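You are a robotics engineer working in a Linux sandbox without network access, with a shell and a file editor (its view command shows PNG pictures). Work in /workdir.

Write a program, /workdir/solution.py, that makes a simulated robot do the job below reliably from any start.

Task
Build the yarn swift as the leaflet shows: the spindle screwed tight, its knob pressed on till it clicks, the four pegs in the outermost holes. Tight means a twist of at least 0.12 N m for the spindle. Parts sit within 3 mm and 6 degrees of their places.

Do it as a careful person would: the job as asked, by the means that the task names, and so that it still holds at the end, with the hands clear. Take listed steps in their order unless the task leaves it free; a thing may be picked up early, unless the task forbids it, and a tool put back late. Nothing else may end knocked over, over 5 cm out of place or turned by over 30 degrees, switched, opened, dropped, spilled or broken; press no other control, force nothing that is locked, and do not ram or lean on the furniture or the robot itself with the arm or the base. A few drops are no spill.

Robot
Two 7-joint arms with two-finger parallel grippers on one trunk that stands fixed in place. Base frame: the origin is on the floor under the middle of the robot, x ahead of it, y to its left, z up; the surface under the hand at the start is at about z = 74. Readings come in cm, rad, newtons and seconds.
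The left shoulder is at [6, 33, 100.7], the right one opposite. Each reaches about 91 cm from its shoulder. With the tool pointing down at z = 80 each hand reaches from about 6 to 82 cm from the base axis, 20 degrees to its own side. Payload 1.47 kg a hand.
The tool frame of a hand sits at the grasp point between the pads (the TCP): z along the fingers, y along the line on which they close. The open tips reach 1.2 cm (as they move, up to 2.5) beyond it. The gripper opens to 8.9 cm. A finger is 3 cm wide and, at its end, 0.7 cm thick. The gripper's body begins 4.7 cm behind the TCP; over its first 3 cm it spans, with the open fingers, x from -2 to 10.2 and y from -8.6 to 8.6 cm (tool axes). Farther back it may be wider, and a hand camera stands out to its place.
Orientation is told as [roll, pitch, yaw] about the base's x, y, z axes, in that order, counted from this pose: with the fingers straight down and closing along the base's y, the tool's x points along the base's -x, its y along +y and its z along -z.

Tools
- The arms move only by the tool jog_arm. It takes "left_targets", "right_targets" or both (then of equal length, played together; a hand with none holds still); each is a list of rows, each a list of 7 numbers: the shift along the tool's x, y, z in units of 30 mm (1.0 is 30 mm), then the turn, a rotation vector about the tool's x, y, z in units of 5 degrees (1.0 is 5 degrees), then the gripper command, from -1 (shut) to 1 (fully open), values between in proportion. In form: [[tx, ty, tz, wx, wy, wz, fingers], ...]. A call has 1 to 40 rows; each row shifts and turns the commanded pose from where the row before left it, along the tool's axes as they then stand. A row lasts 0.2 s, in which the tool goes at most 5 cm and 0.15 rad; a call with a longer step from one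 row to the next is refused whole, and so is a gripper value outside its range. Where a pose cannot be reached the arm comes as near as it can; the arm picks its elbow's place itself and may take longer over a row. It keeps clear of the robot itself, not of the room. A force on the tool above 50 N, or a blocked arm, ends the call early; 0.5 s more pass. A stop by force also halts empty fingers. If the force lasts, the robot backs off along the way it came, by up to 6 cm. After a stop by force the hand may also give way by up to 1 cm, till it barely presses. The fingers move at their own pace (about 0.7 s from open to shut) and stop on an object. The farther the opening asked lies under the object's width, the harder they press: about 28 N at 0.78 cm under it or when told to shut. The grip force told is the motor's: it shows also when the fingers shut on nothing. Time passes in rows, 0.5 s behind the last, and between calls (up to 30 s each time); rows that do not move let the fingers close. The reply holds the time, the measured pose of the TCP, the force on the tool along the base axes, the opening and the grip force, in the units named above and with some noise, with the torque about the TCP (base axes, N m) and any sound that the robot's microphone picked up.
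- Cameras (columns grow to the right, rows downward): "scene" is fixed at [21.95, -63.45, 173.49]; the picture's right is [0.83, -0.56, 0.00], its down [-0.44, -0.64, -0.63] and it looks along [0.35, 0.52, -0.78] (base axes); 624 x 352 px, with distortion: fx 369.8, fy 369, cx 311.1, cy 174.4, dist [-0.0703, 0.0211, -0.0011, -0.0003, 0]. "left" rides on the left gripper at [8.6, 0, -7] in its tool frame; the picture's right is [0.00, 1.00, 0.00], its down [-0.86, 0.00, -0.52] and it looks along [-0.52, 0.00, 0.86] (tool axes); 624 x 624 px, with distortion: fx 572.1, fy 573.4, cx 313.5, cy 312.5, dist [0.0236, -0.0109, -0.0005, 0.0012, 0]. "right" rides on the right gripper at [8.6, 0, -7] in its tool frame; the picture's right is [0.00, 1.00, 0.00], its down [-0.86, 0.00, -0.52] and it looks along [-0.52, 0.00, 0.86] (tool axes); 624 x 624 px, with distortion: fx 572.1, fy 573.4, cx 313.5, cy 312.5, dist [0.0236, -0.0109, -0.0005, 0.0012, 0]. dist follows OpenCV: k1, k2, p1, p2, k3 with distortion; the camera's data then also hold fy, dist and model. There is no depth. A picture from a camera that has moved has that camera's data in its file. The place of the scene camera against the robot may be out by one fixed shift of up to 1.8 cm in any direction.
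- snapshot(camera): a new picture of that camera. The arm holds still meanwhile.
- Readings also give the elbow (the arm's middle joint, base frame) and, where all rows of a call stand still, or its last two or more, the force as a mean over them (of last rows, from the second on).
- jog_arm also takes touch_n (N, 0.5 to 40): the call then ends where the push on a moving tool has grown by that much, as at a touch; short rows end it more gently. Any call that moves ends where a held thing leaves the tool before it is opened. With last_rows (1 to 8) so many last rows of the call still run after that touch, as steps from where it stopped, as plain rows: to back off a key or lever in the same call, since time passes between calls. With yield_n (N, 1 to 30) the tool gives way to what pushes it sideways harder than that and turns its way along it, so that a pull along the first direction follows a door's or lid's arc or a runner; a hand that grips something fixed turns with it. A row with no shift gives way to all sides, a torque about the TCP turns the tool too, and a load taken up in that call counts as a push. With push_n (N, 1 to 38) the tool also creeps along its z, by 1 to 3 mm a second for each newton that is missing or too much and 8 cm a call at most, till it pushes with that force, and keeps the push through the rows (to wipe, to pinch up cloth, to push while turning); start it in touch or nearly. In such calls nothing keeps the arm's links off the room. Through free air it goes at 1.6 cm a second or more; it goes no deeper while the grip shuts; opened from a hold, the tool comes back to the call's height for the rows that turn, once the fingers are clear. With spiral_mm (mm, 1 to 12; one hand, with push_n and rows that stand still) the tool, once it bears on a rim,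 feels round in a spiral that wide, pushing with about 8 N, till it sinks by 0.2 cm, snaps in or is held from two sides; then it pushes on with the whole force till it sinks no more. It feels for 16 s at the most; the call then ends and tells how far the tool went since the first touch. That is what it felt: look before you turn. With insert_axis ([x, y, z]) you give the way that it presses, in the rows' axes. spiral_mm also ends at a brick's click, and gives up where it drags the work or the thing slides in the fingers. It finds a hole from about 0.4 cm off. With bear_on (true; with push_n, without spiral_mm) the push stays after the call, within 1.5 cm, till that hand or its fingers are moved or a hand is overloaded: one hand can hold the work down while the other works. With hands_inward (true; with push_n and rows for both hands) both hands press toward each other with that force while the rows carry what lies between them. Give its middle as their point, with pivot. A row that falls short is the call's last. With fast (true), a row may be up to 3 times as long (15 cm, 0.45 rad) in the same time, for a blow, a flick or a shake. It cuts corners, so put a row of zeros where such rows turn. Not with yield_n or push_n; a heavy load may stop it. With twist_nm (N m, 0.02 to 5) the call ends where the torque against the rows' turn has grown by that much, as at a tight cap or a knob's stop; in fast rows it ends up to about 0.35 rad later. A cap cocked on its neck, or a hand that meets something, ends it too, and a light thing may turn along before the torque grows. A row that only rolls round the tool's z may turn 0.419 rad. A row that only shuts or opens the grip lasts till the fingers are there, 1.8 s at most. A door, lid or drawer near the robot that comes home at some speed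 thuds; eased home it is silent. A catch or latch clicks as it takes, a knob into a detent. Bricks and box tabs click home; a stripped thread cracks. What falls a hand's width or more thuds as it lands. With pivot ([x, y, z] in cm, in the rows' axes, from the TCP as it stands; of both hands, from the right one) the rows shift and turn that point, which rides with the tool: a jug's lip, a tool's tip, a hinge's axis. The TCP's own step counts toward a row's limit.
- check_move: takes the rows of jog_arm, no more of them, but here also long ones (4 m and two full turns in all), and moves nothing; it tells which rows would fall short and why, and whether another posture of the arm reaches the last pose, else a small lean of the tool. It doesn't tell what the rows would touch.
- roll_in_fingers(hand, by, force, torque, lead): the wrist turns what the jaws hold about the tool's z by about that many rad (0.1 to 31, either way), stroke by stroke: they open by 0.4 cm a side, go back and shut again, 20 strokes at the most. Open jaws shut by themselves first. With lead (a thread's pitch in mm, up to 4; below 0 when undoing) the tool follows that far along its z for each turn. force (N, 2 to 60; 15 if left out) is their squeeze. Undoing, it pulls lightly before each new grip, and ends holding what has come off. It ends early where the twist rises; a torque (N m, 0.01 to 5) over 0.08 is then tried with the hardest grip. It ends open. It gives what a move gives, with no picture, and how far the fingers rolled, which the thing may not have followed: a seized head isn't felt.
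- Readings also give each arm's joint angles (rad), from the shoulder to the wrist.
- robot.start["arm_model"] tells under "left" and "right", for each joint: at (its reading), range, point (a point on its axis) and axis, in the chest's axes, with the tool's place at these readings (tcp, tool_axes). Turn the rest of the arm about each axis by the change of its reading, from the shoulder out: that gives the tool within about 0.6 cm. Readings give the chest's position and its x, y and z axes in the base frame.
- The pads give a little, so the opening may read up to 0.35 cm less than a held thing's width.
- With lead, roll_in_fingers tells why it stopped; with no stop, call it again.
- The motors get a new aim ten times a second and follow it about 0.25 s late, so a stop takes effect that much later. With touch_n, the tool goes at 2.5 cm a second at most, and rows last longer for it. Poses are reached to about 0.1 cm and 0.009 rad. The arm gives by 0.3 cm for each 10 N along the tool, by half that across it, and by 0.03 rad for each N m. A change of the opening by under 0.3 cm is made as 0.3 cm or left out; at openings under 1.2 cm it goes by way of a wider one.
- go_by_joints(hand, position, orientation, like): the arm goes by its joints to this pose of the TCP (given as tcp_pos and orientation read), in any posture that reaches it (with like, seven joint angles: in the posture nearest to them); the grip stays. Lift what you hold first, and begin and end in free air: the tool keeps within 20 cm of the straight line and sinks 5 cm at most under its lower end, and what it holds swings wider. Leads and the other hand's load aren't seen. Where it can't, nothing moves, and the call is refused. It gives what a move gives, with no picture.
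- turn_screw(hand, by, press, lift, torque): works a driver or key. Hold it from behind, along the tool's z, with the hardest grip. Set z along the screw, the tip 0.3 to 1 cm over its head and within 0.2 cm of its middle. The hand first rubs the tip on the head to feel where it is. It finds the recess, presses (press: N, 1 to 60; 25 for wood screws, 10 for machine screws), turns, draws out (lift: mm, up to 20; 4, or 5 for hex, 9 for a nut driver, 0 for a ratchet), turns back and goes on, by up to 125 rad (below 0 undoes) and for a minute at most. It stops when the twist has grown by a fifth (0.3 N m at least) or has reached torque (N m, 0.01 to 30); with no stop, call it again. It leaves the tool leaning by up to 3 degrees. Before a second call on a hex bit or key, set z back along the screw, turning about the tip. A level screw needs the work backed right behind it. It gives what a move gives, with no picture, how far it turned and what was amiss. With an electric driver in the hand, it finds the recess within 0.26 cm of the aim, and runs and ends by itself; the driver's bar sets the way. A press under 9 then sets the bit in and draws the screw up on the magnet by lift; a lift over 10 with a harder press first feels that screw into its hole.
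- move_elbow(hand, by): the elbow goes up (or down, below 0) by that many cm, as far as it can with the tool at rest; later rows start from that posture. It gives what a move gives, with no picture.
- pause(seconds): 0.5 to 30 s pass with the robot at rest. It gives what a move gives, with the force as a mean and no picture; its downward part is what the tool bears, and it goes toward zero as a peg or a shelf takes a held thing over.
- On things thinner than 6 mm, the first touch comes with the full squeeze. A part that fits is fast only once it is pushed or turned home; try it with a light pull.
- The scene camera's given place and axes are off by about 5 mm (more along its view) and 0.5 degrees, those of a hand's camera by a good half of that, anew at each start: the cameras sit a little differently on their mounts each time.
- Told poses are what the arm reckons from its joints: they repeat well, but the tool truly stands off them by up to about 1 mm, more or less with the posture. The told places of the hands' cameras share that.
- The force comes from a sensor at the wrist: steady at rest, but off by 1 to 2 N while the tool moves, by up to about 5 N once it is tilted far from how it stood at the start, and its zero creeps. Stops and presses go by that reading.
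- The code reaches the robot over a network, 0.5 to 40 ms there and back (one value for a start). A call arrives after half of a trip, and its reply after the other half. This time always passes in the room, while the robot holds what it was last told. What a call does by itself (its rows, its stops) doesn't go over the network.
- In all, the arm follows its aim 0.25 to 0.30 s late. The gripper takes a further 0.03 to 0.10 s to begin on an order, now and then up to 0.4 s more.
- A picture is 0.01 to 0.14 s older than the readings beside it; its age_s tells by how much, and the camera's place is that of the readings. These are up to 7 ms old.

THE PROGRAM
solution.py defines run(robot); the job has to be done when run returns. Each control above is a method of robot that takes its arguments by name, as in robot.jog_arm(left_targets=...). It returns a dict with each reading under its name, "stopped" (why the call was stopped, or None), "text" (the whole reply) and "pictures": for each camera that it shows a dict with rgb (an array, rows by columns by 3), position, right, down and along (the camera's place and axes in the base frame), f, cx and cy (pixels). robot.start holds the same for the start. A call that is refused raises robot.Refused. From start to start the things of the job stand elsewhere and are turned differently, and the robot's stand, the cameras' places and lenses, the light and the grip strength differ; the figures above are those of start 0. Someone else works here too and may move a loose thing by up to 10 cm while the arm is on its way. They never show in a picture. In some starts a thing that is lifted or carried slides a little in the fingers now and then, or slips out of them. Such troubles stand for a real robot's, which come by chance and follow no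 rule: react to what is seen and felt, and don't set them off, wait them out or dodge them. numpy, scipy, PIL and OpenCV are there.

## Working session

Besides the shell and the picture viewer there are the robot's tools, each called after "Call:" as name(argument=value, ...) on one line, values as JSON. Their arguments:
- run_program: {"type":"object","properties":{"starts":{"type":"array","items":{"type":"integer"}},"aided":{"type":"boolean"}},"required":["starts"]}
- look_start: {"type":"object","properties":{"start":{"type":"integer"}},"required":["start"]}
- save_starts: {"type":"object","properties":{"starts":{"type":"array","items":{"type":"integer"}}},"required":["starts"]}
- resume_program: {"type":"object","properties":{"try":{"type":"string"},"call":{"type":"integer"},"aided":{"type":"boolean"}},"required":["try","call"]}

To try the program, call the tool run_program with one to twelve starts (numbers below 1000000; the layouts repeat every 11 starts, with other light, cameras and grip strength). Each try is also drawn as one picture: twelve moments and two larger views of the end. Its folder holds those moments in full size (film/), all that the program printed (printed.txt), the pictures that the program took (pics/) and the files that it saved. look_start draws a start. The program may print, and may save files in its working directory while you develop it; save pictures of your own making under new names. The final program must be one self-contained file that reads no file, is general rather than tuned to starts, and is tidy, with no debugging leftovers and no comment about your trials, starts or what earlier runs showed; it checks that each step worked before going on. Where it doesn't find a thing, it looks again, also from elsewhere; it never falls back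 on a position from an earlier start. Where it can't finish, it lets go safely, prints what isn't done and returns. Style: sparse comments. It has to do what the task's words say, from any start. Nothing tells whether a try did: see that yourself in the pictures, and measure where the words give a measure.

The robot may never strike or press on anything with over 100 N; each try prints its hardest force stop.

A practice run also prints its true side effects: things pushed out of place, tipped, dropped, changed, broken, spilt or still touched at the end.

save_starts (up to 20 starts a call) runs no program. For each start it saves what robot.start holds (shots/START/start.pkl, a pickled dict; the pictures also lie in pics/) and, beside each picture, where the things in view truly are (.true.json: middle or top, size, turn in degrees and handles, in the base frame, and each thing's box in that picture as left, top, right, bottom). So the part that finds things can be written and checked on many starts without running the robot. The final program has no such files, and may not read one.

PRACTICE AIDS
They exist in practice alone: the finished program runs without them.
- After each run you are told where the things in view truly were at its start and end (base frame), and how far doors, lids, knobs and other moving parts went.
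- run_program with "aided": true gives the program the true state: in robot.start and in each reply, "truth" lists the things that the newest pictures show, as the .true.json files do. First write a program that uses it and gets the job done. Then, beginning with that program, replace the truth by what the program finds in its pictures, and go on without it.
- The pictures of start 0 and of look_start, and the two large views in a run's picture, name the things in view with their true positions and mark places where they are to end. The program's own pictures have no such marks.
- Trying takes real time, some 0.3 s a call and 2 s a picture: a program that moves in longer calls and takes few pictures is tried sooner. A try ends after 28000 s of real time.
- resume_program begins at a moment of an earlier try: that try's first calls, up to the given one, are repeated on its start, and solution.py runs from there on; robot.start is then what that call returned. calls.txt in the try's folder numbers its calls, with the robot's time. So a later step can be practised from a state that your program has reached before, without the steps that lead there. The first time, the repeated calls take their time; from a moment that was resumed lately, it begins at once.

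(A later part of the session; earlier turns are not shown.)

```bash
cd /workdir && cat src/i_job*
```

```text
# ---------------------------------------------------------------- handling

PROBES = [np.zeros(3)] + [radius * heading(i * np.pi / 3 + 3.5 * radius) for radius in (0.17, 0.32) for i in (0, 2, 4, 1, 3, 5)]
STOUT = ("washer", "blue arm", "white arm", "hub disc")


def liking(marks):
    """A cost for tool poses close to marked ones: (arm, pose, cost) each."""
    def favour(arm, p, R):
        return sum(cost * ((norm(p - pose.p) < 0.8) & (np.sum(R * pose.R, (1, 2)) > 2.975))
                   for other, pose, cost in marks if other is arm)
    return favour


def close(a, b):
    return a.gap(b) @ np.array([1, 8]) < 2.2


def sits(thing, station):
    off = thing.pose.p - station.pose.p
    if not station.entry:
        return thing.station is station
    return norm(off[:2]) < 0.3 and off[2] < 0.28 and angle(thing.pose.axis, station.pose.axis) < 6 * DEG


class Handler(Cell):
    """Picks parts up, sets them down, and clears up after what goes wrong."""

    def __init__(self, robot):
        super().__init__(robot)
        self.moving, self.patience = [], 20

    def insist(self, step):
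        """Repeats a step until it tells that it is done."""
        for _ in range(14):
            try:
                self.recover()
                if step():
                    return
            except Trouble as trouble:
                self.patience -= 1
                if self.patience < 0:
                    raise
                print(f"Trying again: {trouble}.")
        raise Trouble("a step failed time and again")

    def recover(self):
        """Empties the hands and finds what is lost."""
        for arm in self.arms:
            if arm.held:
                stations = waypoints(arm.held, self.things)
                costs = [self.stance(arm, station)[0] + station.cost for station in stations]
                if not np.isfinite(min(costs, default=np.inf)):
                    raise Trouble(f"there is no place to put the {arm.held.kind} down")
                self.leave(arm, stations[np.argmin(costs)])
        self.search()

    def approach(self, arm, tool, width, focus=None):
        hover = tool.back(HOVER)
        self.inspect(arm, [self.beside(arm, hover, width + SPARE), hover], width + SPARE, focus)

    def grip(self, arm, tool, width, kind):
        """Closes in from the hover pose and shuts the fingers."""
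        if abs(arm.opening - width - SPARE) > 0.05:
            arm.fingers(width + SPARE)
        arm.settle(tool.back(HOVER), 0.08)
        for _ in range(2):
            if arm.feel(tool, 3.5):
                if norm(arm.pose.p - tool.p) > 0.4:
                    arm.run(line(arm.pose, tool.back(HOVER)))
                    raise Trouble(f"the fingers met something on their way to the {kind}")
                arm.run([arm.pose.moved(0.1 * Z)])
                break
            if norm(arm.pose.p - tool.p) < 0.08:
                break
        arm.span = width
        arm.fingers(0)
        if abs(arm.read("width") - width) > 0.2 + 0.05 * width:
            self.release(arm)
            raise Trouble(f"the fingers did not close on the {kind} as planned")

    def release(self, arm):
        arm.held = None
        arm.fingers(arm.span + SPARE)
        arm.run(line(arm.pose, arm.pose.back(HOVER), 1.0))

    def take(self, route, failed):
        """Picks the part up; returns the arm and the station to bring it to, or None if it has to be planned anew."""
        thing, looked = route.thing, []
        for _ in range(5):
            choice = route.first_move(liking(failed + looked))
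            if choice is None:
                return self.unblock(route)
            arm, tool, grip, station = choice
            width = route.grips.widths[grip]
            if looked and looked[0][0] is arm and close(looked[0][1], tool):
                break
            self.approach(arm, tool, width, thing)
            if self.lost:
                return None
            looked = [(arm, tool, -1.5)]
        else:
            raise Trouble(f"the {thing.kind} does not keep still")
        failed.append((arm, tool, 1.5))
        self.grip(arm, tool, width, thing.kind)
        arm.held, arm.hold = thing, route.grips.poses[grip].inv().moved(arm.pose.local(tool.p) * [1, 0, 1])
        entry, origin, thing.entry, thing.station = thing.entry, thing.station, 0.0, None
        if arm.feel(arm.pose.moved((entry + 2.5) * Z), 8, 0.5):
            thing.entry, thing.station = entry, origin
            self.release(arm)
            raise Trouble(f"the {thing.kind} does not come free")
        return arm, station

    def stance(self, arm, station, favour=None):
        """The cost and the tool's pose for setting the held part down at the station."""
        grips = Grips([arm.hold.inv()], [arm.span], [0])
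        stances = Stances([arm], arm.held, grips, station.pose, station.entry, self.things, favour, ease=0.2)
        return stances.costs[0, 0], stances.tool(0, 0)

    def aim(self, arm, station):
        """Brings the held part over the station; returns the tool's pose that seats it, by close pictures."""
        thing, looked, above = arm.held, [], (station.entry + 1.0) * Z
        for _ in range(5):
            cost, tool = self.stance(arm, station, liking(looked))
            if not np.isfinite(cost) or self.in_the_way(thing.at(station.pose), 0.1):
                raise Trouble(f"there is no room to set the {thing.kind} down")
            if looked and close(looked[0][1], tool):
                return tool
            try:
                views = self.inspect(arm, [self.beside(arm, tool.moved(above), None), tool.moved(above)])
            except Moved:
                looked = []
                continue
            if thing.shape.round and station.support.kind != "board" and station.support not in self.base:
                self.correct(arm, views, [station.support], (6, 4, 3), station.mouth)
            looked = [(arm, tool, -3.0)]
        raise Trouble(f"the {thing.kind}'s place does not keep still")

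    def leave(self, arm, station):
        """Sets the held part down at the station and looks whether it stays there."""
        thing = arm.held
        for count in 4, 7, 13:
            seat = self.aim(arm, station)
            if self.insert(arm, seat, station.entry, PROBES[:count if station.entry and thing.kind not in STOUT else 1]):
                thing.station, thing.entry = station, station.entry
                self.release(arm)
                self.inspect(arm, [arm.pose], focus=thing)
                return
        raise Trouble(f"the {thing.kind} does not go in")

    def insert(self, arm, seat, entry, probes):
        """Lowers the held part to its seat; where it bears on a rim, feels for the hole around that place."""
        def left():
            return arm.pose.p[2] - seat.p[2]

        rim = entry
        for probe in probes:
            top, mouth, bottom = (seat.moved(probe + height * Z) for height in (rim + 0.35, max(entry - 0.35, 0), -0.15))
            arm.settle(top)
            arm.follow(line(arm.pose, mouth, 0.13) + line(mouth, bottom, 0.25), touch_n=3)
            if left() > 0.25 and entry and arm.held.kind in STOUT:
                arm.follow([], 3, push_n=4, spiral_mm=3, insert_axis=(-Z @ arm.pose.R).tolist())
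            elif 0.25 < left() < entry - 0.2:
                arm.feel(arm.pose.moved(-(left() + 0.1) * Z), 3, 0.15)
            if left() < (max(0.25, 0.3 * entry) if entry else 0.6):
                return True
            rim = max(left(), entry)
            arm.run(line(arm.pose, arm.pose.moved((rim + 0.35 - left()) * Z)))
        return False

    def in_the_way(self, ghost, margin):
        return [thing for thing in self.free if thing not in self.moving and footprint_gap(ghost, thing) < margin and
                thing.pose(thing.shape.points)[:, 2].max() > ghost.pose(ghost.shape.points)[:, 2].min() - 0.3]

    def bring(self, thing, goals):
        """Moves a part until the pictures show it at one of the goals."""
        routes, failed = [], []

        def step():
            if any(sits(thing, goal) for goal in goals):
                return True
            if len(goals) == 1:
                self.clear(thing, goals[0])
            route = routes.pop() if routes else Route(self.arms, thing, goals, self.things)
            taken = self.take(route, failed)
            if taken:
                self.leave(*taken)
                routes.append(route)
            return False

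        self.moving.append(thing)
        try:
            self.insist(step)
        finally:
            self.moving.remove(thing)

    def park(self, thing):
        self.bring(thing, waypoints(thing, self.things))

    def clear(self, part, goal):
        """Parks the parts that are where this one is to go, or that it would put out of reach."""
        ghost, others = part.at(goal.pose), self.but(part)
        for thing in self.free:
            if thing in self.moving or footprint_gap(ghost, thing) > 6:
                continue
            if part.shape.round:
                hinders = thing in self.in_the_way(ghost, 0.5)
            else:
                grips = grips_of(thing.kind)
                now, then = ((Stances(self.arms, thing, grips, thing.pose, thing.entry, room).costs + grips.costs).min()
                             for room in (others, others + [ghost]))
                hinders = footprint_gap(ghost, thing) < 0.7 or then > now + 2
            if hinders:
                self.park(thing)

    def unblock(self, route):
        """Moves aside a part that keeps the hands from the route's part."""
        thing, ends = route.thing, [route.thing, route.thing.at(route.goals[0].pose)]
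        neighbours = sorted((other for other in self.free if other not in self.moving),
                            key=lambda other: min(footprint_gap(end, other) for end in ends))
        for count in range(1, min(len(neighbours), 4) + 1):
            for aside in [neighbours[count - 1:count], neighbours[:count]][:count]:
                if Route(self.arms, thing, route.goals, self.but(*aside)).first_move():
                    return self.park(aside[-1])
        raise Trouble(f"no way was found to handle the {thing.kind}")


# ---------------------------------------------------------------- the job

class Builder(Handler):
    def __init__(self, robot):
        super().__init__(robot)
        foot, blue, white, cross_foot, *self.pegs, washer, hub_disc, knob, crank_grip, spindle, crank_pin = self.parts
        self.spindle, self.knob, self.facing = spindle, knob, None
        self.places = {
            cross_foot: Station(foot, level([0, 0, 0], np.pi / 2), 2.4),
            spindle: Station(foot, Pose([0, 0, 0.4]), 2.0),
            washer: Station(spindle, Pose([0, 0, 3.3]), 4.4),
            blue: Station(spindle, level([0, 0, 4.1], np.pi / 4), 3.6),
            white: Station(blue, level([0, 0, 0], -np.pi / 2), 3.6),
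            hub_disc: Station(spindle, Pose([0, 0, 5.9]), 1.8),
            knob: Station(spindle, Pose([0, 0, 6.7]), 1.0),
            **{peg: Station(bar, Pose([side * PEG_HOLE, 0, 0.3]), 1.5)
               for peg, (bar, side) in zip(self.pegs, [(white, -1), (white, 1), (blue, 1), (blue, -1)])},
            crank_pin: Station(white, Pose([CRANK_HOLE, 0, 0.3]), 1.5),
            crank_grip: Station(crank_pin, Pose([0, 0, 2.1]), 4.1),
        }

    @property
    def missing(self):
        return [thing for thing in self.places if thing not in self.base + self.rotor]

    def build(self):
        self.survey()
        if np.sin(self.foot.pose.yaw) > 0:
            self.foot.pose = self.foot.pose @ level([0, 0, 0], np.pi)
        self.facing = self.foot.pose.yaw
        self.assemble()

    def assemble(self):
        for _ in range(3):
            while self.missing:
                self.mount(self.missing[0])
            self.insist(self.true_up)
            if not self.missing:
                return
        raise Trouble("parts keep leaving their places")

    def mount(self, thing):
        if thing is self.spindle:
            self.insist(self.tighten)
        elif thing is self.knob:
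            self.insist(self.press)
        else:
            thing = self.easiest_peg(thing) if thing in self.pegs else thing
            self.bring(thing, [self.places[thing]])
        thing.station = self.places[thing]
        thing.pose = thing.station.pose
        (self.rotor if thing.kind == "blue arm" or thing.station.support in self.rotor else self.base).append(thing)

    def easiest_peg(self, first):
        """Gives the first peg's hole to the free peg that is easiest to bring there."""
        def effort(peg):
            direct = Route(self.arms, peg, [self.places[first]], self.things, direct=True)
            direct.first_move()
            return min(direct.cost, FAIR + HOP) + 0.01 * norm(peg.middle - self.places[first].mouth)

        self.insist(lambda: True)
        best = min((peg for peg in self.pegs if peg in self.missing), key=effort)
        self.places[first], self.places[best] = self.places[best], self.places[first]
        return best

    def tighten(self):
        """Runs the spindle down by its collar, stroke by stroke, and proves the twist with a slow last stroke."""
        def collar(yaw):
            return Pose(self.foot.pose.p + 5.35 * Z, tool_axes(outward + np.pi + yaw))

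        def stroke(count, step, twist):
            arm.settle(collar(2.1), 0.06)
            arm.fingers(0)
            if abs(arm.read("width") - 3.0) > 0.35:
                arm.fingers(4.6)
                raise Trouble("the fingers did not close on the spindle's collar")
            path = [arm.pose @ level([0, 0, 0], step * max(i, 0)) for i in range(-3, count + 1)]
            stopped = arm.follow(path, push_n=7, twist_nm=twist)
            arm.fingers(4.6)
            arm.run([collar(yaw) for yaw in np.linspace(wrap(arm.pose.yaw - collar(0).yaw), 2.1, 16)])
            return "torque" in (stopped or "")

        spindle, seat, arm = self.spindle, self.places[self.spindle], self.nearest_arm
        fresh = spindle.station is not seat
        if fresh:
            self.bring(spindle, [Station(self.foot, Pose([0, 0, 1.15]), 1.25)])
        outward = np.arctan2(*(self.foot.pose.p - arm.chain.shoulder)[1::-1])
        hover = collar(2.1).back(HOVER)
        self.inspect(arm, [self.beside(arm, hover, 4.6), hover], 4.6, spindle)
        if self.lost or not close(hover, collar(2.1).back(HOVER)):
            return False
        arm.settle(collar(2.1).back(HOVER), 0.08)
        if arm.feel(collar(2.1)):
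            raise Trouble("the fingers met something on their way to the collar")
        spindle.station = seat
        snug = any(stroke(*((14, 0.3) if fresh and i < 5 else (35, 0.12)), 0.09) for i in range(12))
        tight = snug and stroke(36, 0.0175, 0.19)
        arm.run(line(arm.pose, collar(2.1).back(HOVER)))
        self.inspect(arm, [self.beside(arm, hover, 4.6), hover], 4.6, spindle)
        if not (tight and spindle in self.things and sits(spindle, seat)):
            raise Trouble("the spindle is not yet tight on its seat")
        return True

    def press(self):
        """Sets the knob on the spindle's tip and presses it with the shut fingertips until it clicks."""
        knob, seat = self.knob, self.places[self.knob]
        self.bring(knob, [Station(self.spindle, Pose([0, 0, 7.0]), 0.7)])
        grips = Grips([Pose([0, 0, 2.3 + finger_reach(0)], tool_axes(0))], [0.0], [0])
        stances = Stances(self.arms, knob, grips, seat.pose, 1.0, self.things)
        best, hub = np.argmin(stances.costs[:, 0]), seat.pose.p
        arm, tool = self.arms[best], stances.tool(best, 0)
        self.inspect(arm, [tool.back(3)], 0.0, knob)
        if self.lost:
            return False
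        tool = tool.moved(seat.pose.p - hub)
        arm.settle(tool.back(1.2), 0.08)
        if not arm.feel(tool.back(-0.3), 3, 0.25):
            arm.run(line(arm.pose, tool.back(HOVER)))
            raise Trouble("the knob is not under the fingertips")
        for force in 22, 38:
            arm.follow([], 10, push_n=force)
            clicked = "click" in self.reading["text"]
            if clicked:
                break
        arm.run(line(arm.pose, tool.back(HOVER)))
        if not clicked:
            raise Trouble("the knob did not click")
        return True

    def true_up(self):
        """Looks the swift over: takes back what has left its place, and turns base and rotor as the leaflet shows."""
        views = [view.shaded() for view in self.overview(self.nearest_arm)]
        for thing in self.rotor[2:]:
            before = thing.pose
            if showing(views, thing, self.things) and not (self.on_station(thing, views) > LIKELY and sits(thing, thing.station)):
                self.rotor.remove(thing)
                self.lose(thing)
            thing.pose = before
        if self.missing:
            return True
        blue, cross_foot = self.rotor[0], self.base[1]
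        for group, bar, off, most in ((self.base, cross_foot, self.foot.pose.yaw - self.facing, 5 * DEG),
                                      (self.rotor, blue, blue.pose.yaw - self.places[blue].pose.yaw, 3 * DEG)):
            if abs(wrap(off)) > most and self.swivel(group, bar, -wrap(off)):
                return False
        return True

    def swivel(self, group, bar, by):
        """Turns the base or the rotor about the spindle by one of its bars, if that can be gripped."""
        grips = grips_of(bar.kind)
        stances = Stances(self.arms, bar, grips, bar.pose, 0.0, self.things)
        costs = stances.costs + grips.costs
        best, grip = np.unravel_index(np.argmin(costs), costs.shape)
        if not np.isfinite(costs.min()):
            return False
        arm, hold = self.arms[best], bar.pose.inv() @ stances.tool(best, grip)
        self.approach(arm, bar.pose @ hold, grips.widths[grip])
        self.grip(arm, bar.pose @ hold, grips.widths[grip], bar.kind)
        start, hub, by = arm.pose, self.foot.pose.p, np.clip(by, -0.5, 0.5)
        arm.follow([start.turned(turn(Z * yaw), hub) for yaw in np.linspace(0, by, int(abs(by) / 0.03) + 3)], touch_n=10)
        move(group, Pose().turned(turn(Z * wrap(arm.pose.yaw - start.yaw)), hub))
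        self.release(arm)
        return True

    def withdraw(self):
        """Puts down what the hands hold and takes them out of the way."""
        for arm in self.arms:
            with contextlib.suppress(Trouble):
                if arm.held:
                    self.recover()
            with contextlib.suppress(Trouble):
                if arm.held:
                    arm.feel(arm.pose.moved(-25 * Z), 3)
                    self.release(arm)
        with contextlib.suppress(Trouble):
            self.make_way_for(None)


def run(robot):
    builder = Builder(robot)
    try:
        builder.build()
        print("The yarn swift is built.")
    except Trouble as trouble:
        undone = ", ".join(thing.kind for thing in builder.missing) or "the last look at the swift"
        print(f"Stopped: {trouble}. Not done: {undone}.")
    builder.withdraw()
```

```bash
cd /workdir && cat dev/wrap.py dev/rp.py dev/build.py dev/restore.py; ls dev runs
```

```text
# ================= dev wrapper =================
import pickle, time, traceback
np.set_printoptions(precision=2, suppress=True, linewidth=200)
_L = open('log.txt', 'w'); _REC = []; _S = dict(n=0, truth={}, t0=time.time(), pics=0)
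NAMES={'cross foot':'cross foot','glide washer':'washer','blue swift arm':'blue arm','white swift arm':'white arm','hub disc':'hub disc','skein peg':'peg','crank pin':'crank pin','crank grip':'crank grip','spindle':'spindle','spindle knob':'knob','swift foot':'foot'}
def _log(*a): print(f"#{_S['n']} {time.time()-_S['t0']:.0f}s", *a, file=_L, flush=True)
def _tr(thing):
    c = [t for t in _S.get('last') or [] if NAMES.get(t['name']) == thing.kind]
    if not c: return ''
    t = min(c, key=lambda t: norm(t['centre'] - thing.middle))
    return f" |err {thing.middle - t['centre']} tilt {angle(thing.pose.axis, Z)/DEG:.1f}/{t['tilt']}" + ('' if thing.shape.round else f" dyaw {wrap(thing.pose.yaw/DEG - t['yaw'], 180):.1f}")
class _Robot:
    def __init__(s, r): s.r, s.start, s.Refused = r, r.start, r.Refused
    def __getattr__(s, name):
        def f(**k):
            r = getattr(s.r, name)(**k); _S['n'] += 1
            if name == 'snapshot':
                _S['last'] = r.get('truth'); _S['pics'] += 1
                for t in r.get('truth') or []:
                    key = t['name']; old = _S['truth'].setdefault(key, [])
                    if not any(norm(np.array(t['centre']) - c) < 1.0 for c in old): old.append(np.array(t['centre'])); _S['pics'] > 18 and _log('   truth', key, t['centre'], 'tilt', t['tilt'])
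            else:
                h = k.get('hand') or ('left' if 'left_targets' in k else 'right')
                opts = {a: b for a, b in k.items() if a.endswith('_n') or a.endswith('_nm')}
                snd = {a: b for a, b in r.items() if 'sound' in a.lower() and b}
                if (r['stopped'] or opts or snd) and not (set(opts) == {'touch_n'} and opts['touch_n'] > 3 and not r['stopped']) or _S.get('verbose'):
                    _log('    ', name, h, len(k.get(h + '_targets', [])), opts, (r['stopped'] or '').replace('stopped in ', '').replace('(left hand)', '').replace('(right hand)', '').replace('the force on the tool changed by as much as was asked', 'TOUCH')[:50].split('; the comm')[0], 'p', np.array(r[h + '_tcp_pos']), 'F', np.array(r[h + '_contact_force']), 'T', np.round(r[h + '_torque'], 3).tolist(), 'w', r[h + '_width'], snd or '')
                for word in ('click', 'thud', 'crack'):
                    if word in r['text']: _log('    TEXT', r['text'][max(0, r['text'].index(word) - 60):r['text'].index(word) + 40].replace('\n', ' '))
            return r
        return f
def _wrap(cls, name, before=None, after=None):
    old = getattr(cls, name)
    def f(*a, **k):
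        x = before and before(*a, **k)
        try: r = old(*a, **k)
        except Trouble as t:
            if not hasattr(t, 'seen'): t.seen = 1; _log('TROUBLE in', name, ':', t)
            raise
        after and after(r, x, *a, **k)
        return r
    setattr(cls, name, f)
def _state(c):
    ix = lambda t: c.parts.index(t)
    return dict(n=_S['n'], fixed=[(t.kind, t.pose.p, t.pose.R) for t in c.things if not t.loose], parts=[(t.pose.p, t.pose.R, t.entry, t.station and (t.station.support.kind, t.station.support.pose.p, t.station.local.p, t.station.local.R, t.station.entry)) for t in c.parts], lost=[ix(t) for t in c.lost], base=[ix(t) for t in c.base], facing=c.facing, places={ix(t): (ix(s.support), s.local.p) for t, s in c.places.items()}, rotor=[ix(t) for t in c.rotor],
        arms=[dict(mount=(a.mount.p, a.mount.R), tint=a.tint, offset=a.offset, opening=a.opening, span=a.span, width=a.width, held=a.held and ix(a.held), hold=a.hold and (a.hold.p, a.hold.R)) for a in c.arms])
def _rec(c, tag): _REC.append(dict(_state(c), tag=tag)); pickle.dump(_REC, open('states.pkl', 'wb'))
def _lean(t): return f"lean{angle(t.axis,-Z)/DEG:.0f}{'u' if t.R[2,0]>0 else 'd'} yaw{np.arctan2(-t.R[1,0],-t.R[0,0])/DEG:.0f}"
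def _after_inspect(views, x, c, arm, poses, opening=None, focus=None):
    _rec(c, 'inspect')
    _log('  inspect', arm.name, len(poses), 'offset', arm.offset, (f"{focus.kind} q{agreement(focus, views, c.things):.2f} at {focus.middle}" + _tr(focus)) if focus else 'foot' + _tr(c.foot), 'LOST ' + str([t.kind for t in c.lost]) if c.lost else '')
def _before_hold(c, arm, view): return arm.hold, view.open
def _after_hold(r, x, c, arm, view):
    m = arm.held.shape.middle; d = turn_of(arm.hold.R @ x[0].R.T) / DEG; v = view.shaded(); v.open = x[1]; t = arm.held.at(view.tool @ arm.hold)
    _log('  hold', arm.held.kind, 'mid', arm.hold(m) - x[0](m), 'origin', arm.hold.p - x[0].p, 'rot', d.round(1), f'q{agreement(t, [v]):.2f}', _tr(t))
_wrap(Cell, 'inspect', None, _after_inspect)
_wrap(Cell, 'check_hold', _before_hold, _after_hold)
_wrap(Cell, 'correct', lambda c, arm, *a: arm.offset, lambda r, x, c, arm, v, t, re, w=None: w is not None and _log('  aim shift', arm.offset - x))
_wrap(Cell, 'lose', lambda c, t: _log('  LOSE', t.kind, t.middle))
_wrap(Cell, 'seek', lambda c, v, l: list(c.lost), lambda r, x, c, v, l: [_log('  FOUND', t.kind, t.middle, f'tilt {angle(t.pose.axis, Z)/DEG:.0f} q{agreement(t, v, c.things):.2f}') for t in x if t not in c.lost])
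_wrap(Cell, 'survey', None, lambda r, x, c: _rec(c, 'survey'))
_wrap(Route, 'first_move', None, lambda r, x, ro, f=None: f and _log('  plan', ro.thing.kind, r and f"{ro.cost:.1f} {r[0].name} w{ro.grips.widths[r[2]]} c{ro.grips.costs[r[2]]:.1f} {_lean(r[1])} -> {r[3].support.kind} {'goal' if r[3] in ro.goals else 'via'}"))
_wrap(Builder, 'bring', lambda c, t, g: (_log('BRING', t.kind, t.middle, len(g)), _rec(c, 'bring ' + t.kind)))
_wrap(Builder, 'take', None, lambda r, x, c, ro, f: r and _log('  taken w', r[0].read('width'), 'grip', r[0].read('grasp_force')))
_wrap(Builder, 'leave', lambda c, a, s: None)
_wrap(Builder, 'insert', lambda c, arm, seat, e, p: _log('  insert', _lean(seat), 'told seat', seat.p - arm.offset), lambda r, x, c, arm, seat, e, p: _log('  inserted' if r else '  NOT IN', 'off', arm.pose.p - seat.p))
_wrap(Builder, 'tighten', lambda c: (_log('TIGHTEN'), _rec(c, 'tighten')))
_wrap(Builder, 'press', lambda c, *a: (_log('PRESS'), _rec(c, 'press')))
_wrap(Builder, 'true_up', lambda c: (_log('TRUE UP'), _rec(c, 'true up')), lambda r, x, c: _log('  trued', r, 'foot', c.foot.pose.p, f'{c.foot.pose.yaw/DEG:.1f} facing {c.facing/DEG:.1f} rotor {c.rotor[0].pose.yaw/DEG:.1f}', [t.kind for t in c.missing]))
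_wrap(Cell, 'overview', None, lambda r, x, c, a: _rec(c, 'overview'))
_wrap(Builder, 'swivel', lambda c, g, b, by: _log('SWIVEL', b.kind, by / DEG))
_wrap(Builder, 'grip', None)
_wrap(Builder, 'recover', lambda c: time.time() - _S['t0'] > 5000 and 1 / 0)
_run = run
def run(robot):
    try: _run(_Robot(robot))
    except Exception: print(traceback.format_exc()[-1200:]); _log(traceback.format_exc())
    _log('END', 'pics', _S['pics'], 'cpu', round(time.process_time())); print('calls', _S['n'], 'real', round(time.time() - _S['t0']), 'cpu', round(time.process_time()))
import json
exec(open('/workdir/dev/lib.py').read()); exec(open('/workdir/dev/model1.py').read()); exec(open('/workdir/dev/restore.py').read())
class FakeRobot:
    start={'chest position':[0,0,100.71],'chest axes':np.eye(3).tolist(),'arm_model':MODEL}
    for h in('left','right'): start.update({h+'_tcp_pos':[50,0,100],h+'_orientation':[0,0,0],h+'_width':8.9})
class Rp:
    def __init__(s,run):
        s.dir=glob.glob(f'/workdir/runs/{run:03d}_*')[0] if isinstance(run,int) else run; s.S=pickle.load(open(s.dir+'/states.pkl','rb'))
        F=sorted((int(os.path.basename(f).split('_')[0]),f[:-5]) for f in glob.glob(s.dir+'/pics/*.json') if 'scene' not in f and 'true' not in f)
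        F=[f for k,f in F if k]; N=[int(l.split()[0]) for l in open(s.dir+'/calls.txt') if 'snapshot' in l]
        s.pics=dict(zip(N[::-1],F[::-1])); len(N)!=len(F) and print('pics',len(N),len(F))
    def state(s,n): return [x for x in s.S if x['n']<=n][-1]
    def cell(s,n): return restore(Builder(FakeRobot),s.state(n))
    def view(s,n,shift=False):
        f=s.pics[n]; d=json.load(open(f+'.json')); d['rgb']=cv2.imread(f+'.png')[...,::-1]
        st=[x for x in s.S if x['n']>=n][0]; a=st['arms'][f.endswith('right')]
        v=View(d,a['width'],Pose(*a['mount']),a['tint']); v.hand=int(f.endswith('right'))
        if shift: v.pose=v.pose.moved(a['offset'])
        return v
def drawm(v,things,s=1,box=None):
    w=copy.copy(v); w.image=v.image*np.where(v.open[...,None]>0,1,np.float32([.75,.75,1]))+np.where(v.open[...,None]>0,0,np.float32([0,0,25]))
    return draw(w,things,s,box)
import glob,sys,pickle,base64
args=sys.argv[1:]
s=''.join(open(f).read() for f in sorted(glob.glob('/workdir/src/*.py')))
for f in args:
    if ':' in f:
        run,n=map(int,f.split(':')); d=glob.glob(f'/workdir/runs/{run:03d}_*')[0]
        st=[x for x in pickle.load(open(d+'/states.pkl','rb')) if x['n']<=n][-1]; print('state',st['n'],st['tag'])
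        s+=open('/workdir/dev/restore.py').read()+open('/workdir/dev/model1.py').read()+f'''
import base64
_ST=pickle.loads(base64.b64decode({base64.b64encode(pickle.dumps(st))!r}))
def resumed(robot):
    _S['n']={n}; _S['pics']=50
    robot.start=dict(robot.pause(seconds=0.5),arm_model=MODEL)
    return restore(Builder(robot),_ST)
'''
    else: s+=open(f'/workdir/dev/{f}.py').read()
compile(s,'solution.py','exec'); open('/workdir/solution.py','w').write(s); print(len(s.splitlines()),'lines')


def restore(c, st):
    c.things[:] = [Thing(k, Pose(p, R), False) for k, p, R in st['fixed']]
    c.lost[:] = [c.parts[i] for i in st['lost']]
    for t, (p, R, e, s) in zip(c.parts, st['parts']):
        t.pose, t.entry = Pose(p, R), e
        if t not in c.lost: c.things.append(t)
    for t, (p, R, e, s) in zip(c.parts, st['parts']):
        if s: t.station = Station(min([o for o in c.things + c.lost if o.kind == s[0]], key=lambda o: norm(o.pose.p - s[1])), Pose(s[2], s[3]), s[4])
    c.base[:], c.rotor[:] = [c.parts[i] for i in st['base']], [c.parts[i] for i in st['rotor']]
    for a, d in zip(c.arms, st['arms']):
        a.mount, a.tint, a.offset, a.opening, a.span = Pose(*d['mount']), np.array(d['tint']), np.array(d['offset']), d['opening'], d['span']
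        a.held, a.hold = (None if d['held'] is None else c.parts[d['held']]), d['hold'] and Pose(*d['hold'])
    c.facing = st.get('facing') or -np.pi / 2
    holes = [c.places[p] for p in c.pegs]
    for i, (s, p) in st.get('places', {}).items():
        if c.parts[i] in c.pegs: c.places[c.parts[i]] = next(h for h in holes if h.support is c.parts[s] and norm(h.local.p - p) < .1)
    for t in c.base[1:] + c.rotor: t.station = c.places[t]
    return c
dev:
base0.py
base1.py
build.py
e1.py
lib.py
m1.py
m10.py
m11.py
m2.py
m3.py
m4.py
m5.py
m6.py
m7.py
m8.py
m9.py
maps.py
model1.py
mont.py
p1.py
p2.py
p3.py
p4.py
p5.py
pb.py
restore.py
rp.py
showlog.py
svshow.py
svshow2.py
t1.py
t10.py
t11.py
t12.py
t13.py
t14.py
t15.py
t2.py
t3.py
t4.py
t5.py
t6.py
t7.py
t8.py
t9.py
vis0.py
wrap.py
zoom.py

runs:
002_start1
003_start0
004_start0
005_start1
006_start1
007_start1
007_start10
007_start12
008_start1
009_start1
010_start1
011_start1
012_start1
013_start1
014_start1
015_start1
016_start1
017_start11
018_start12
018_start13
018_start14
018_start15
018_start16
018_start17
018_start18
018_start19
018_start20
018_start21
019_start18
020_start18
021_start22
021_start23
```

```bash
cd /workdir/runs/021_start23 && ls; sed -n '85,112p' calls.txt | cut -c1-260; grep -n "" log.txt | sed -n '1,60p' | cut -c1-220 | tail -42
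```

```text
calls.txt
film
film.png
log.txt
pics
printed.txt
solution.py
states.pkl
85 168.6 s jog_arm
86 168.6 s snapshot
87 173.3 s jog_arm
88 173.4 s snapshot
89 178.8 s jog_arm
90 184.6 s jog_arm
91 184.6 s snapshot
92 187.9 s jog_arm
93 188.0 s snapshot
94 195.7 s jog_arm
95 197.0 s jog_arm
96 198.4 s jog_arm
97 199.8 s jog_arm
98 201.2 s jog_arm
99 202.6 s jog_arm
100 203.9 s jog_arm
101 205.3 s jog_arm
102 206.7 s jog_arm
103 208.1 s jog_arm
104 209.5 s jog_arm
105 210.8 s jog_arm
106 212.2 s jog_arm
107 213.7 s jog_arm
108 215.1 s jog_arm
109 216.4 s jog_arm
110 217.9 s jog_arm
111 219.3 s jog_arm
112 220.7 s jog_arm
19:#47 149s   taken w 3.6 grip 28.0
20:#49 160s    truth cross foot [65.1, 5.0, 87.3] tilt 0
21:#49 160s   hold cross foot mid [ 0.01  0.01 -0.01] origin [ 0.01  0.01 -0.01] rot [0.  0.1 0.1] q0.72  |err [-0.01  0.03  0.01] tilt 0.4/0 dyaw -0.1
22:#51 165s    truth cross foot [64.9, -3.1, 79.5] tilt 0
23:#51 165s   hold cross foot mid [ 0. -0. -0.] origin [ 0. -0. -0.] rot [ 0.  0. -0.] q0.73  |err [ 0.04  0.1  -0.  ] tilt 0.1/0 dyaw 0.4
24:#51 165s   inspect left 2 offset [-0.04  0.04  0.  ] foot |err [-0.05  0.16 -0.01] tilt 0.3/0 dyaw 0.0 
25:#51 165s   insert lean0d yaw-180 told seat [61.18 -2.88 77.5 ]
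26:#56 186s      jog_arm left 15 {'touch_n': 3} row 15 : TOUCH p [61.16 -2.85 77.47] F [-0.6  0.3 -0.1] T [-0.02, -0.07, 0.02] w 3.6 
27:#56 186s   inserted off [-0.02  0.03 -0.03]
28:#60 191s    truth cross foot [65.0, -2.9, 76.1] tilt 0
29:#60 192s   inspect left 1 offset [-0.02  0.01 -0.  ] cross foot q0.89 at [64.95 -2.79 76.11] |err [-0.05  0.11  0.01] tilt 0.1/0 dyaw 0.3 
30:#60 192s TIGHTEN
31:#60 192s BRING spindle [71.48  6.77 76.2 ] 1
32:#60 196s   plan spindle 8.2 left w3.0 c0.9 lean16d yaw-131 -> board via
33:#64 208s   inspect left 2 offset [-0.07 -0.03 -0.  ] spindle q0.60 at [71.41  6.74 76.19] |err [0.01 0.14 0.09] tilt 103.5/103 
34:#64 208s   plan spindle 6.7 left w3.0 c0.9 lean16d yaw-130 -> board via
35:#70 221s   taken w 3.0 grip 28.1
36:#72 231s    truth spindle [48.9, 2.0, 87.1] tilt 103
37:#72 232s   hold spindle mid [ 0. -0.  0.] origin [0.01 0.01 0.01] rot [ 0.  -0.1  0.1] q0.46  |err [ 0.09 -0.    0.15] tilt 103.1/103
38:#74 237s    truth spindle [42.5, -2.8, 76.2] tilt 103
39:#74 238s   hold spindle mid [0.23 0.   0.24] origin [-0.24  0.   -0.65] rot [ 0. 15.  0.] q0.64  |err [ 0.15 -0.15 -0.18] tilt 118.1/103
40:#74 238s   inspect left 2 offset [-0.05 -0.02  0.  ] foot |err [-0.08  0.04 -0.01] tilt 0.3/0 dyaw -0.1 
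41:#76 244s    truth spindle [39.2, -10.9, 87.6] tilt 87
42:#76 245s   hold spindle mid [-0.01  0.   -0.02] origin [-0.01  0.02 -0.02] rot [ 0.1 -0.   0.1] q0.63  |err [ 0.14 -0.17 -0.19] tilt 103.0/87
43:#78 251s   hold spindle mid [-0.   -0.   -0.01] origin [ 0.    0.01 -0.  ] rot [ 0.1 -0.1  0.1] q0.64  |err [ 0.18 -0.1  -0.18] tilt 102.7/87
44:#78 251s   inspect left 2 offset [-0.08  0.    0.  ] foot |err [-0.08  0.04 -0.01] tilt 0.3/0 dyaw -0.1 
45:#78 251s   insert lean22d yaw135 told seat [43.75 -4.11 77.29]
46:#82 260s      jog_arm left 4 {'touch_n': 3} row 4 : TOUCH p [43.75 -4.11 77.35] F [-0.2  0.3  0. ] T [-0.01, -0.01, 0.02] w 3.0 
47:#82 260s   inserted off [-0.    0.    0.06]
48:#86 265s    truth spindle [41.9, -2.5, 75.3] tilt 103
49:#86 265s   LOSE spindle [42.43 -2.89 75.38]
50:#86 266s   inspect left 1 offset [-0.06  0.17  0.  ] spindle q0.22 at [42.43 -2.89 75.38] |err [ 0.53 -0.39  0.08] tilt 103.0/103 LOST ['spindle']
51:#93 288s   FOUND spindle [41.83 -2.47 75.3 ] tilt 104 q0.60
52:#93 288s   plan spindle 3.9 right w1.4 c1.5 lean54u yaw133 -> foot goal
53:#94 295s TROUBLE in inspect : the right arm fell short of its way
54:#94 296s   plan spindle 3.9 right w1.4 c1.5 lean54u yaw133 -> foot goal
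55:#95 297s TROUBLE in inspect : the right arm fell short of its way
56:#95 298s   plan spindle 3.9 right w1.4 c1.5 lean54u yaw133 -> foot goal
57:#96 299s TROUBLE in inspect : the right arm fell short of its way
58:#96 300s   plan spindle 3.9 right w1.4 c1.5 lean54u yaw133 -> foot goal
59:#97 301s TROUBLE in inspect : the right arm fell short of its way
60:#97 302s   plan spindle 3.9 right w1.4 c1.5 lean54u yaw133 -> foot goal
```

```bash
cd /workdir && cat dev/lib.py dev/model1.py | cut -c1-1500; cat dev/t15.py; cat dev/t4.py; cat dev/t10.py; cat dev/t14.py
```

```text
import glob,pickle,sys,time,os
for _f in sorted(glob.glob('/workdir/src/*.py')): exec(compile(open(_f).read(),_f,'exec'))
np.set_printoptions(precision=2,suppress=True,linewidth=170)
def load(s):
    log=pickle.load(open(f'/workdir/data/sv/{s}.pkl','rb'))
    for l in log: l['pic']['rgb']=cv2.imdecode(l['pic']['rgb'],1); l['tool']=Pose(*l['tool'])
    return log
NAMES={'cross foot':'cross foot','glide washer':'washer','blue swift arm':'blue arm','white swift arm':'white arm','hub disc':'hub disc','skein peg':'peg','crank pin':'crank pin','crank grip':'crank grip','spindle':'spindle','spindle knob':'knob','swift foot':'foot','swift work board':'board','swift leaflet':'leaflet'}
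def truth_of(log):
    T={}
    for l in log:
        for t in l['truth'] or []: T[t['name'],tuple(t['centre'])]=t
    return list(T.values())
def draw(view,things,s=1,box=None):
    im=np.ascontiguousarray(np.clip(view.image[...,::-1],0,255).astype(np.uint8)); x0=y0=0
    if box is not None: x0,y0,w,h=box; im=im[y0:y0+h,x0:x0+w]
    im=cv2.resize(im,None,fx=s,fy=s,interpolation=cv2.INTER_CUBIC)
    for t in things:
        i,sil,uv,n=view.outline(t,things)
        for u,k in zip(uv,sil): cv2.circle(im,tuple(np.round(((u-[x0,y0]+.5)*s-.5)*16).astype(int)),12,(0,255,0) if k else (0,0,255),-1,cv2.LINE_AA,4)
    return im
def tile(ims,cols):
    ims=list(ims)+[ims[0]*0]*(-len(ims)%cols)
    return np.vstack([np.hstack(ims[i:i+cols]) for i in range(0,len(ims),cols)])
MODEL={'left': {'at': [0.67928, -0.29095, -0.2597, 2.17922, -0.07732, 1.24425, -2.69008], 'range': [[-3.05433, 3.05433], [-2.02458, 2.05949], [-3.05433, 3.05433], [-0.05236, 3.15905], [-3.05433, 3.05433], [-1.65806, 3.10669], [-3.05433, 3.05433]], 'point': [[6.0, 33.0, 0.0], [6.0, 33.0, 0.0], [-0.54, 38.28, 28.07], [4.09, 36.27, 29.52], [35.72, 21.47, 25.88], [35.72, 21.47, 25.88], [42.56, 18.12, 16.19]], 'axis': [[0.0, 0.0, -1.0], [0.6282, 0.778, 0.0], [0.2231, -0.1802, -0.958], [0.4158, 0.9065, -0.0736], [-0.851, 0.4164, 0.32], [0.4393, 0.8983, -0.0004], [-0.0005, 0.0007, 1.0]], 'slides': [False, False, False, False, False, False, False], 'tcp': [42.56, 18.11, 1.21], 'tool_axes': [[-1.0, 0.0033, -0.0005], [0.0033, 1.0, -0.0007], [0.0005, -0.0007, -1.0]]}, 'right': {'at': [-0.99222, -0.27192, 0.13247, 2.10888, 0.03334, 1.2973, 2.27643], 'range': [[-3.05433, 3.05433], [-2.02458, 2.05949], [-3.05433, 3.05433], [-0.05236, 3.15905], [-3.05433, 3.05433], [-1.65806, 3.10669], [-3.05433, 3.05433]], 'point': [[6.0, -33.0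, 0.0], [6.0, -33.0, 0.0], [1.7, -26.41, 28.22], [5.02, -30.23, 29.62], [27.74, -56.96, 28.01], [27.74, -56.96, 28.01], [32.63, -62.84, 18.35]], 'axis': [[0.0, 0.0, 1.0], [0.8372, 0.5469, 0.0], [-0.1469, 0.2249, 0.9633], [0.7603, 0.6486, -0.0355], [0.6186, -0.7397, -0.2651], [0.7665, 0.6422, -0.0033], [0.0007, -0.0061, -1.0]], 'slides': [False, False, False, False, False, False, False], 'tcp': [32.64, -62.93, 3.37], 'tool_axes': [[-1.0, 0.0083, -0.0008], [0.0083, 0.9
exec(open('/workdir/dev/rp.py').read())
ims=[]
for d,n,m,hm in(('runs/021_start23',72,74,None),('runs/021_start23',64,64,None),('runs/021_start22',112,112,None),('runs/021_start22',87,87,None),('runs/021_start22',96,96,None),('runs/021_start22',101,101,None)):
    R=Rp(d); c=R.cell(m); v=R.view(n,True); a=c.arms[v.hand]; t=c.parts[12]
    if a.held:
        if n==72:
            h=a.hold; pads=Pose([0,0,finger_reach(3)-.7]); a.hold=Pose(h.p-[-.24,0,-.65],turn(-Y*15*DEG)@h.R)
        t.pose=v.tool.moved(a.offset)@a.hold
    uv=v.pixels(t.middle); b=np.clip(uv-[155,155],0,624-310).astype(int)
    w=copy.copy(v); w.image=255*(v.image/255)**.6
    ims.append(draw(w,[t],2,(*b,310,310))); print(close_evidence(t,[v.shaded()]))
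cv2.imwrite('v/a.png',tile(ims,3))
exec(open('dev/lib.py').read())
M=pickle.load(open('data/mounts.pkl','rb'))
def views_of(s,log):
    V=[]
    for h in('left','right'):
        L=[l for l in log if l['hand']==h and l['tag']=='survey']
        tint=white_balance([View(l['pic'],l['width'],Pose(*M[s,h]),np.ones(3)) for l in L])
        V+=[View(l['pic'],l['width'],Pose(*M[s,h]),tint) for l in L]
    return V
if __name__=='__main__':
  for s in map(int,sys.argv[1:]):
    log=load(s); T=truth_of(log); t0=time.time(); V=views_of(s,log)
    known=find_board(V); register(V,known); out=f'{s} board {known[0].pose.p} {known[0].pose.yaw/DEG:.1f} leaflet {known[-1].pose.p} {known[-1].pose.yaw/DEG:.1f} {time.time()-t0:.0f}s\n'
    for kind,n in [('foot',1),('blue arm',1),('white arm',1),('cross foot',1),('peg',4),('washer',1),('hub disc',1),('knob',1),('crank grip',1),('spindle',1),('crank pin',1)]:
        t0=time.time(); F=find(kind,V,known,n); known+=F
        keep=out; out=f'  {kind:10s} {time.time()-t0:4.1f}s '+('MISSING ' if len(F)<n else '')
        for f in F:
            c=[t for t in T if NAMES[t['name']]==kind]
            if not c: continue
            t=min(c,key=lambda t:norm(t['centre']-f.middle)); e=norm(t['centre']-f.middle); tilt=angle(f.pose.axis,Z)/DEG
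            out+=f"q{f.quality:.2f} e{e:.2f} t{tilt:.0f}/{t['tilt']} "+('' if f.shape.round else f"y{wrap(f.pose.yaw/DEG-t['yaw'],360 if kind=='white arm' else 180):.1f} ")+('!!! ' if e>.3 or abs(tilt-t['tilt'])>4 else '')
        rest=[q for q,t in find.found if not overlap(t,F) and t not in F]
        out+=f"| other {max(rest,default=0):.2f}\n"
        out=keep+(out if '!!!' in out or 'MISS' in out or max(rest,default=0)>.42 or min(f.quality for f in F)<.6 else '')
    print(out,end='',flush=True)
    pickle.dump([(t.kind,t.pose.p,t.pose.R,t.loose) for t in known],open(f'data/sv/k{s}.pkl','wb'))
exec(open('/workdir/dev/maps.py').read().split("if __name__")[0]); exec(open('/workdir/dev/model1.py').read())
class C: reading={'chest position':[0,0,100.71],'chest axes':np.eye(3).tolist(),'arm_model':MODEL}
arms=[Arm(C,n) for n in('left','right')]
for k in HOLDS: print(k,len(grips_of(k).poses),end='; ')
print()
def show(tool): 
    return f"lean{angle(tool.axis,-Z)/DEG:.0f}{'u' if tool.R[2,0]>0 else 'd'}"
def bring(thing,goals,W):
    out=''
    t0=time.time(); r=Route(arms,thing,goals,W)
    for hop in range(6):
        m=r.first_move()
        if m is None: out+=' NO PLAN'; break
        arm,tool,g,st=m; G=r.grips
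        dst=Stances([arm],thing,Grips([G.poses[g]],[G.widths[g]],[0]),st.pose,st.entry,W)
        out+=f" [{r.cost:.1f} {arm.name[0]} w{G.widths[g]} c{G.costs[g]:.1f} {show(tool)}>{show(dst.tool(0,0))}"+("" if st in goals else f" {st.support.kind} t{angle(st.pose.axis,Z)/DEG:.0f}")+"]"
        thing.pose,thing.entry=st.pose,st.entry
        if thing.kind=='knob' and st.pose.axis[2]>.8: thing.pose=Pose(st.pose.p*[1,1,0]+74*Z) if st not in goals else st.pose
        if st in goals: break
    if m is None: thing.pose=goals[0].pose
    return out+f' {time.time()-t0:.0f}s', r
for s in map(int,sys.argv[1:]):
    W=world(s); get=lambda k:next(t for t in W if t.kind==k); foot=get('foot')
    if np.sin(foot.pose.yaw)>0: foot.pose=foot.pose@level([0,0,0],np.pi)
    print('--- layout',s%11,'y0 %.0f'%foot.pose.p[1])
    steps=[('cross foot',Station(foot,level([0,0,0],np.pi/2),2.4)),('spindle',Station(foot,Pose([0,0,1.15]),1.25)),('washer',Station(foot,Pose([0,0,3.7]),4.4)),
      ('blue arm',Station(foot,level([0,0,4.5],np.pi/4),3.6)),('white arm',Station(foot,level([0,0,4.5],-np.pi/4),3.6)),('hub disc',Station(foot,Pose([0,0,6.3]),1.8)),('knob',Station(foot,Pose([0,0,7.3]),0.8))]
    b,w=get('blue arm'),get('white arm')
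    steps+=[('peg',Station(a,Pose([x,0,.3]),1.5)) for a,x in((w,-15.5),(w,15.5),(b,15.5),(b,-15.5))]+[('crank pin',Station(w,Pose([6,0,.3]),1.5)),('crank grip',Station(w,Pose([6,0,2.4]),4.1))]
    done=[foot]
    for kind,goal in steps:
        if kind=='peg' and goal.support is b and b.pose.R[0,0]<0: b.pose=b.pose@level([0,0,0],np.pi)
        if not SHAPES[kind].round:
            ghost=Thing(kind,goal.pose)
            for o in W:
                if o.loose and o not in done and o.kind!=kind and o.kind!='blue arm' and footprint_gap(ghost,o)<6:
                    g=grips_of(o.kind); c=[(Stances(arms,o,g,o.pose,o.entry,T).costs+g.costs).min() for T in([t for t in W if t.kind!=kind],[t for t in W if t.kind!=kind]+[ghost])]
                    if footprint_gap(ghost,o)<.7 or c[1]>c[0]+2:
                        print('   park',o.kind,'gap %.1f'%footprint_gap(ghost,o),np.array(c),bring(o,waypoints(o,W),W)[0])
        c=[t for t in W if t.kind==kind and t not in done]
        if len(c)>1:
            def cost(t):
                r=Route(arms,t,[goal],W); r.widened=True; r.first_move(); return r.cost
            c.sort(key=lambda t:(cost(t),-t.pose.p[1]))
        t=c[0]; tilt=angle(t.pose.axis,Z)/DEG
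        o,r=bring(t,[goal],W); done.append(t)
        if r.cost>1.9 or o.count('[')!=1: print(f'{kind:10s} t{tilt:3.0f}',o,flush=True)
        if kind=='spindle': t.pose=t.pose.moved(-.75*Z)
exec(open('/workdir/dev/rp.py').read())
run=int(sys.argv[1]); R=Rp(run); prev=None; c=None; last=0
want=set(map(int,sys.argv[2:]))
for k,st in enumerate(R.S):
    if st['tag']!='inspect': continue
    ns=sorted(n for n in R.pics if last<n<=st['n'] and n>39)[-2:]; last=st['n']
    if len(ns)==2 and ns[1]-ns[0]>2: ns=ns[1:]
    if want and st['n'] not in want: continue
    c=restore(Builder(FakeRobot),st); before=restore(Builder(FakeRobot),R.S[k-1]); t0=time.time()
    vs=[R.view(n) for n in ns]; a=c.arms[vs[0].hand]; out=f"#{st['n']} {a.name[0]}{len(ns)} lean{angle(vs[0].tool.axis,-Z)/DEG:.0f}"
    if a.held:
        for v in vs:
            h=a.hold; o=v.open; c.check_hold(a,v); w=v.shaded(); w.open=o; m=a.held.shape.middle
            out+=f" hold {a.held.kind} q{agreement(a.held.at(v.tool@a.hold),[w]):.2f} d{norm(a.hold(m)-h(m)):.2f} r{a.hold.gap(h)[1]/DEG:.1f}"
    a.offset=np.zeros(3); c.correct(a,vs,c.but(a.held,*c.base,*c.rotor),(10,6,4,3)); sv=[v.shaded() for v in vs]
    ok=c.follow_swift(sv)
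    q=[f'{merit(s):.2f}({s[1]:.0f},{s[3]:.0f})' for g in (c.base,c.rotor) if g for s in [sum(close_evidence(t,sv,c.things) for t in g[:2])]]
    lost=list(c.lost); c.review(sv)
    print(out,'off',a.offset,ok,'raw foot',(c.foot.pose.p-a.offset)[:2],f'{c.foot.pose.yaw/DEG:.1f}',*q,[t.kind for t in c.lost if t not in lost] or '',f'{time.time()-t0:.1f}s')
```

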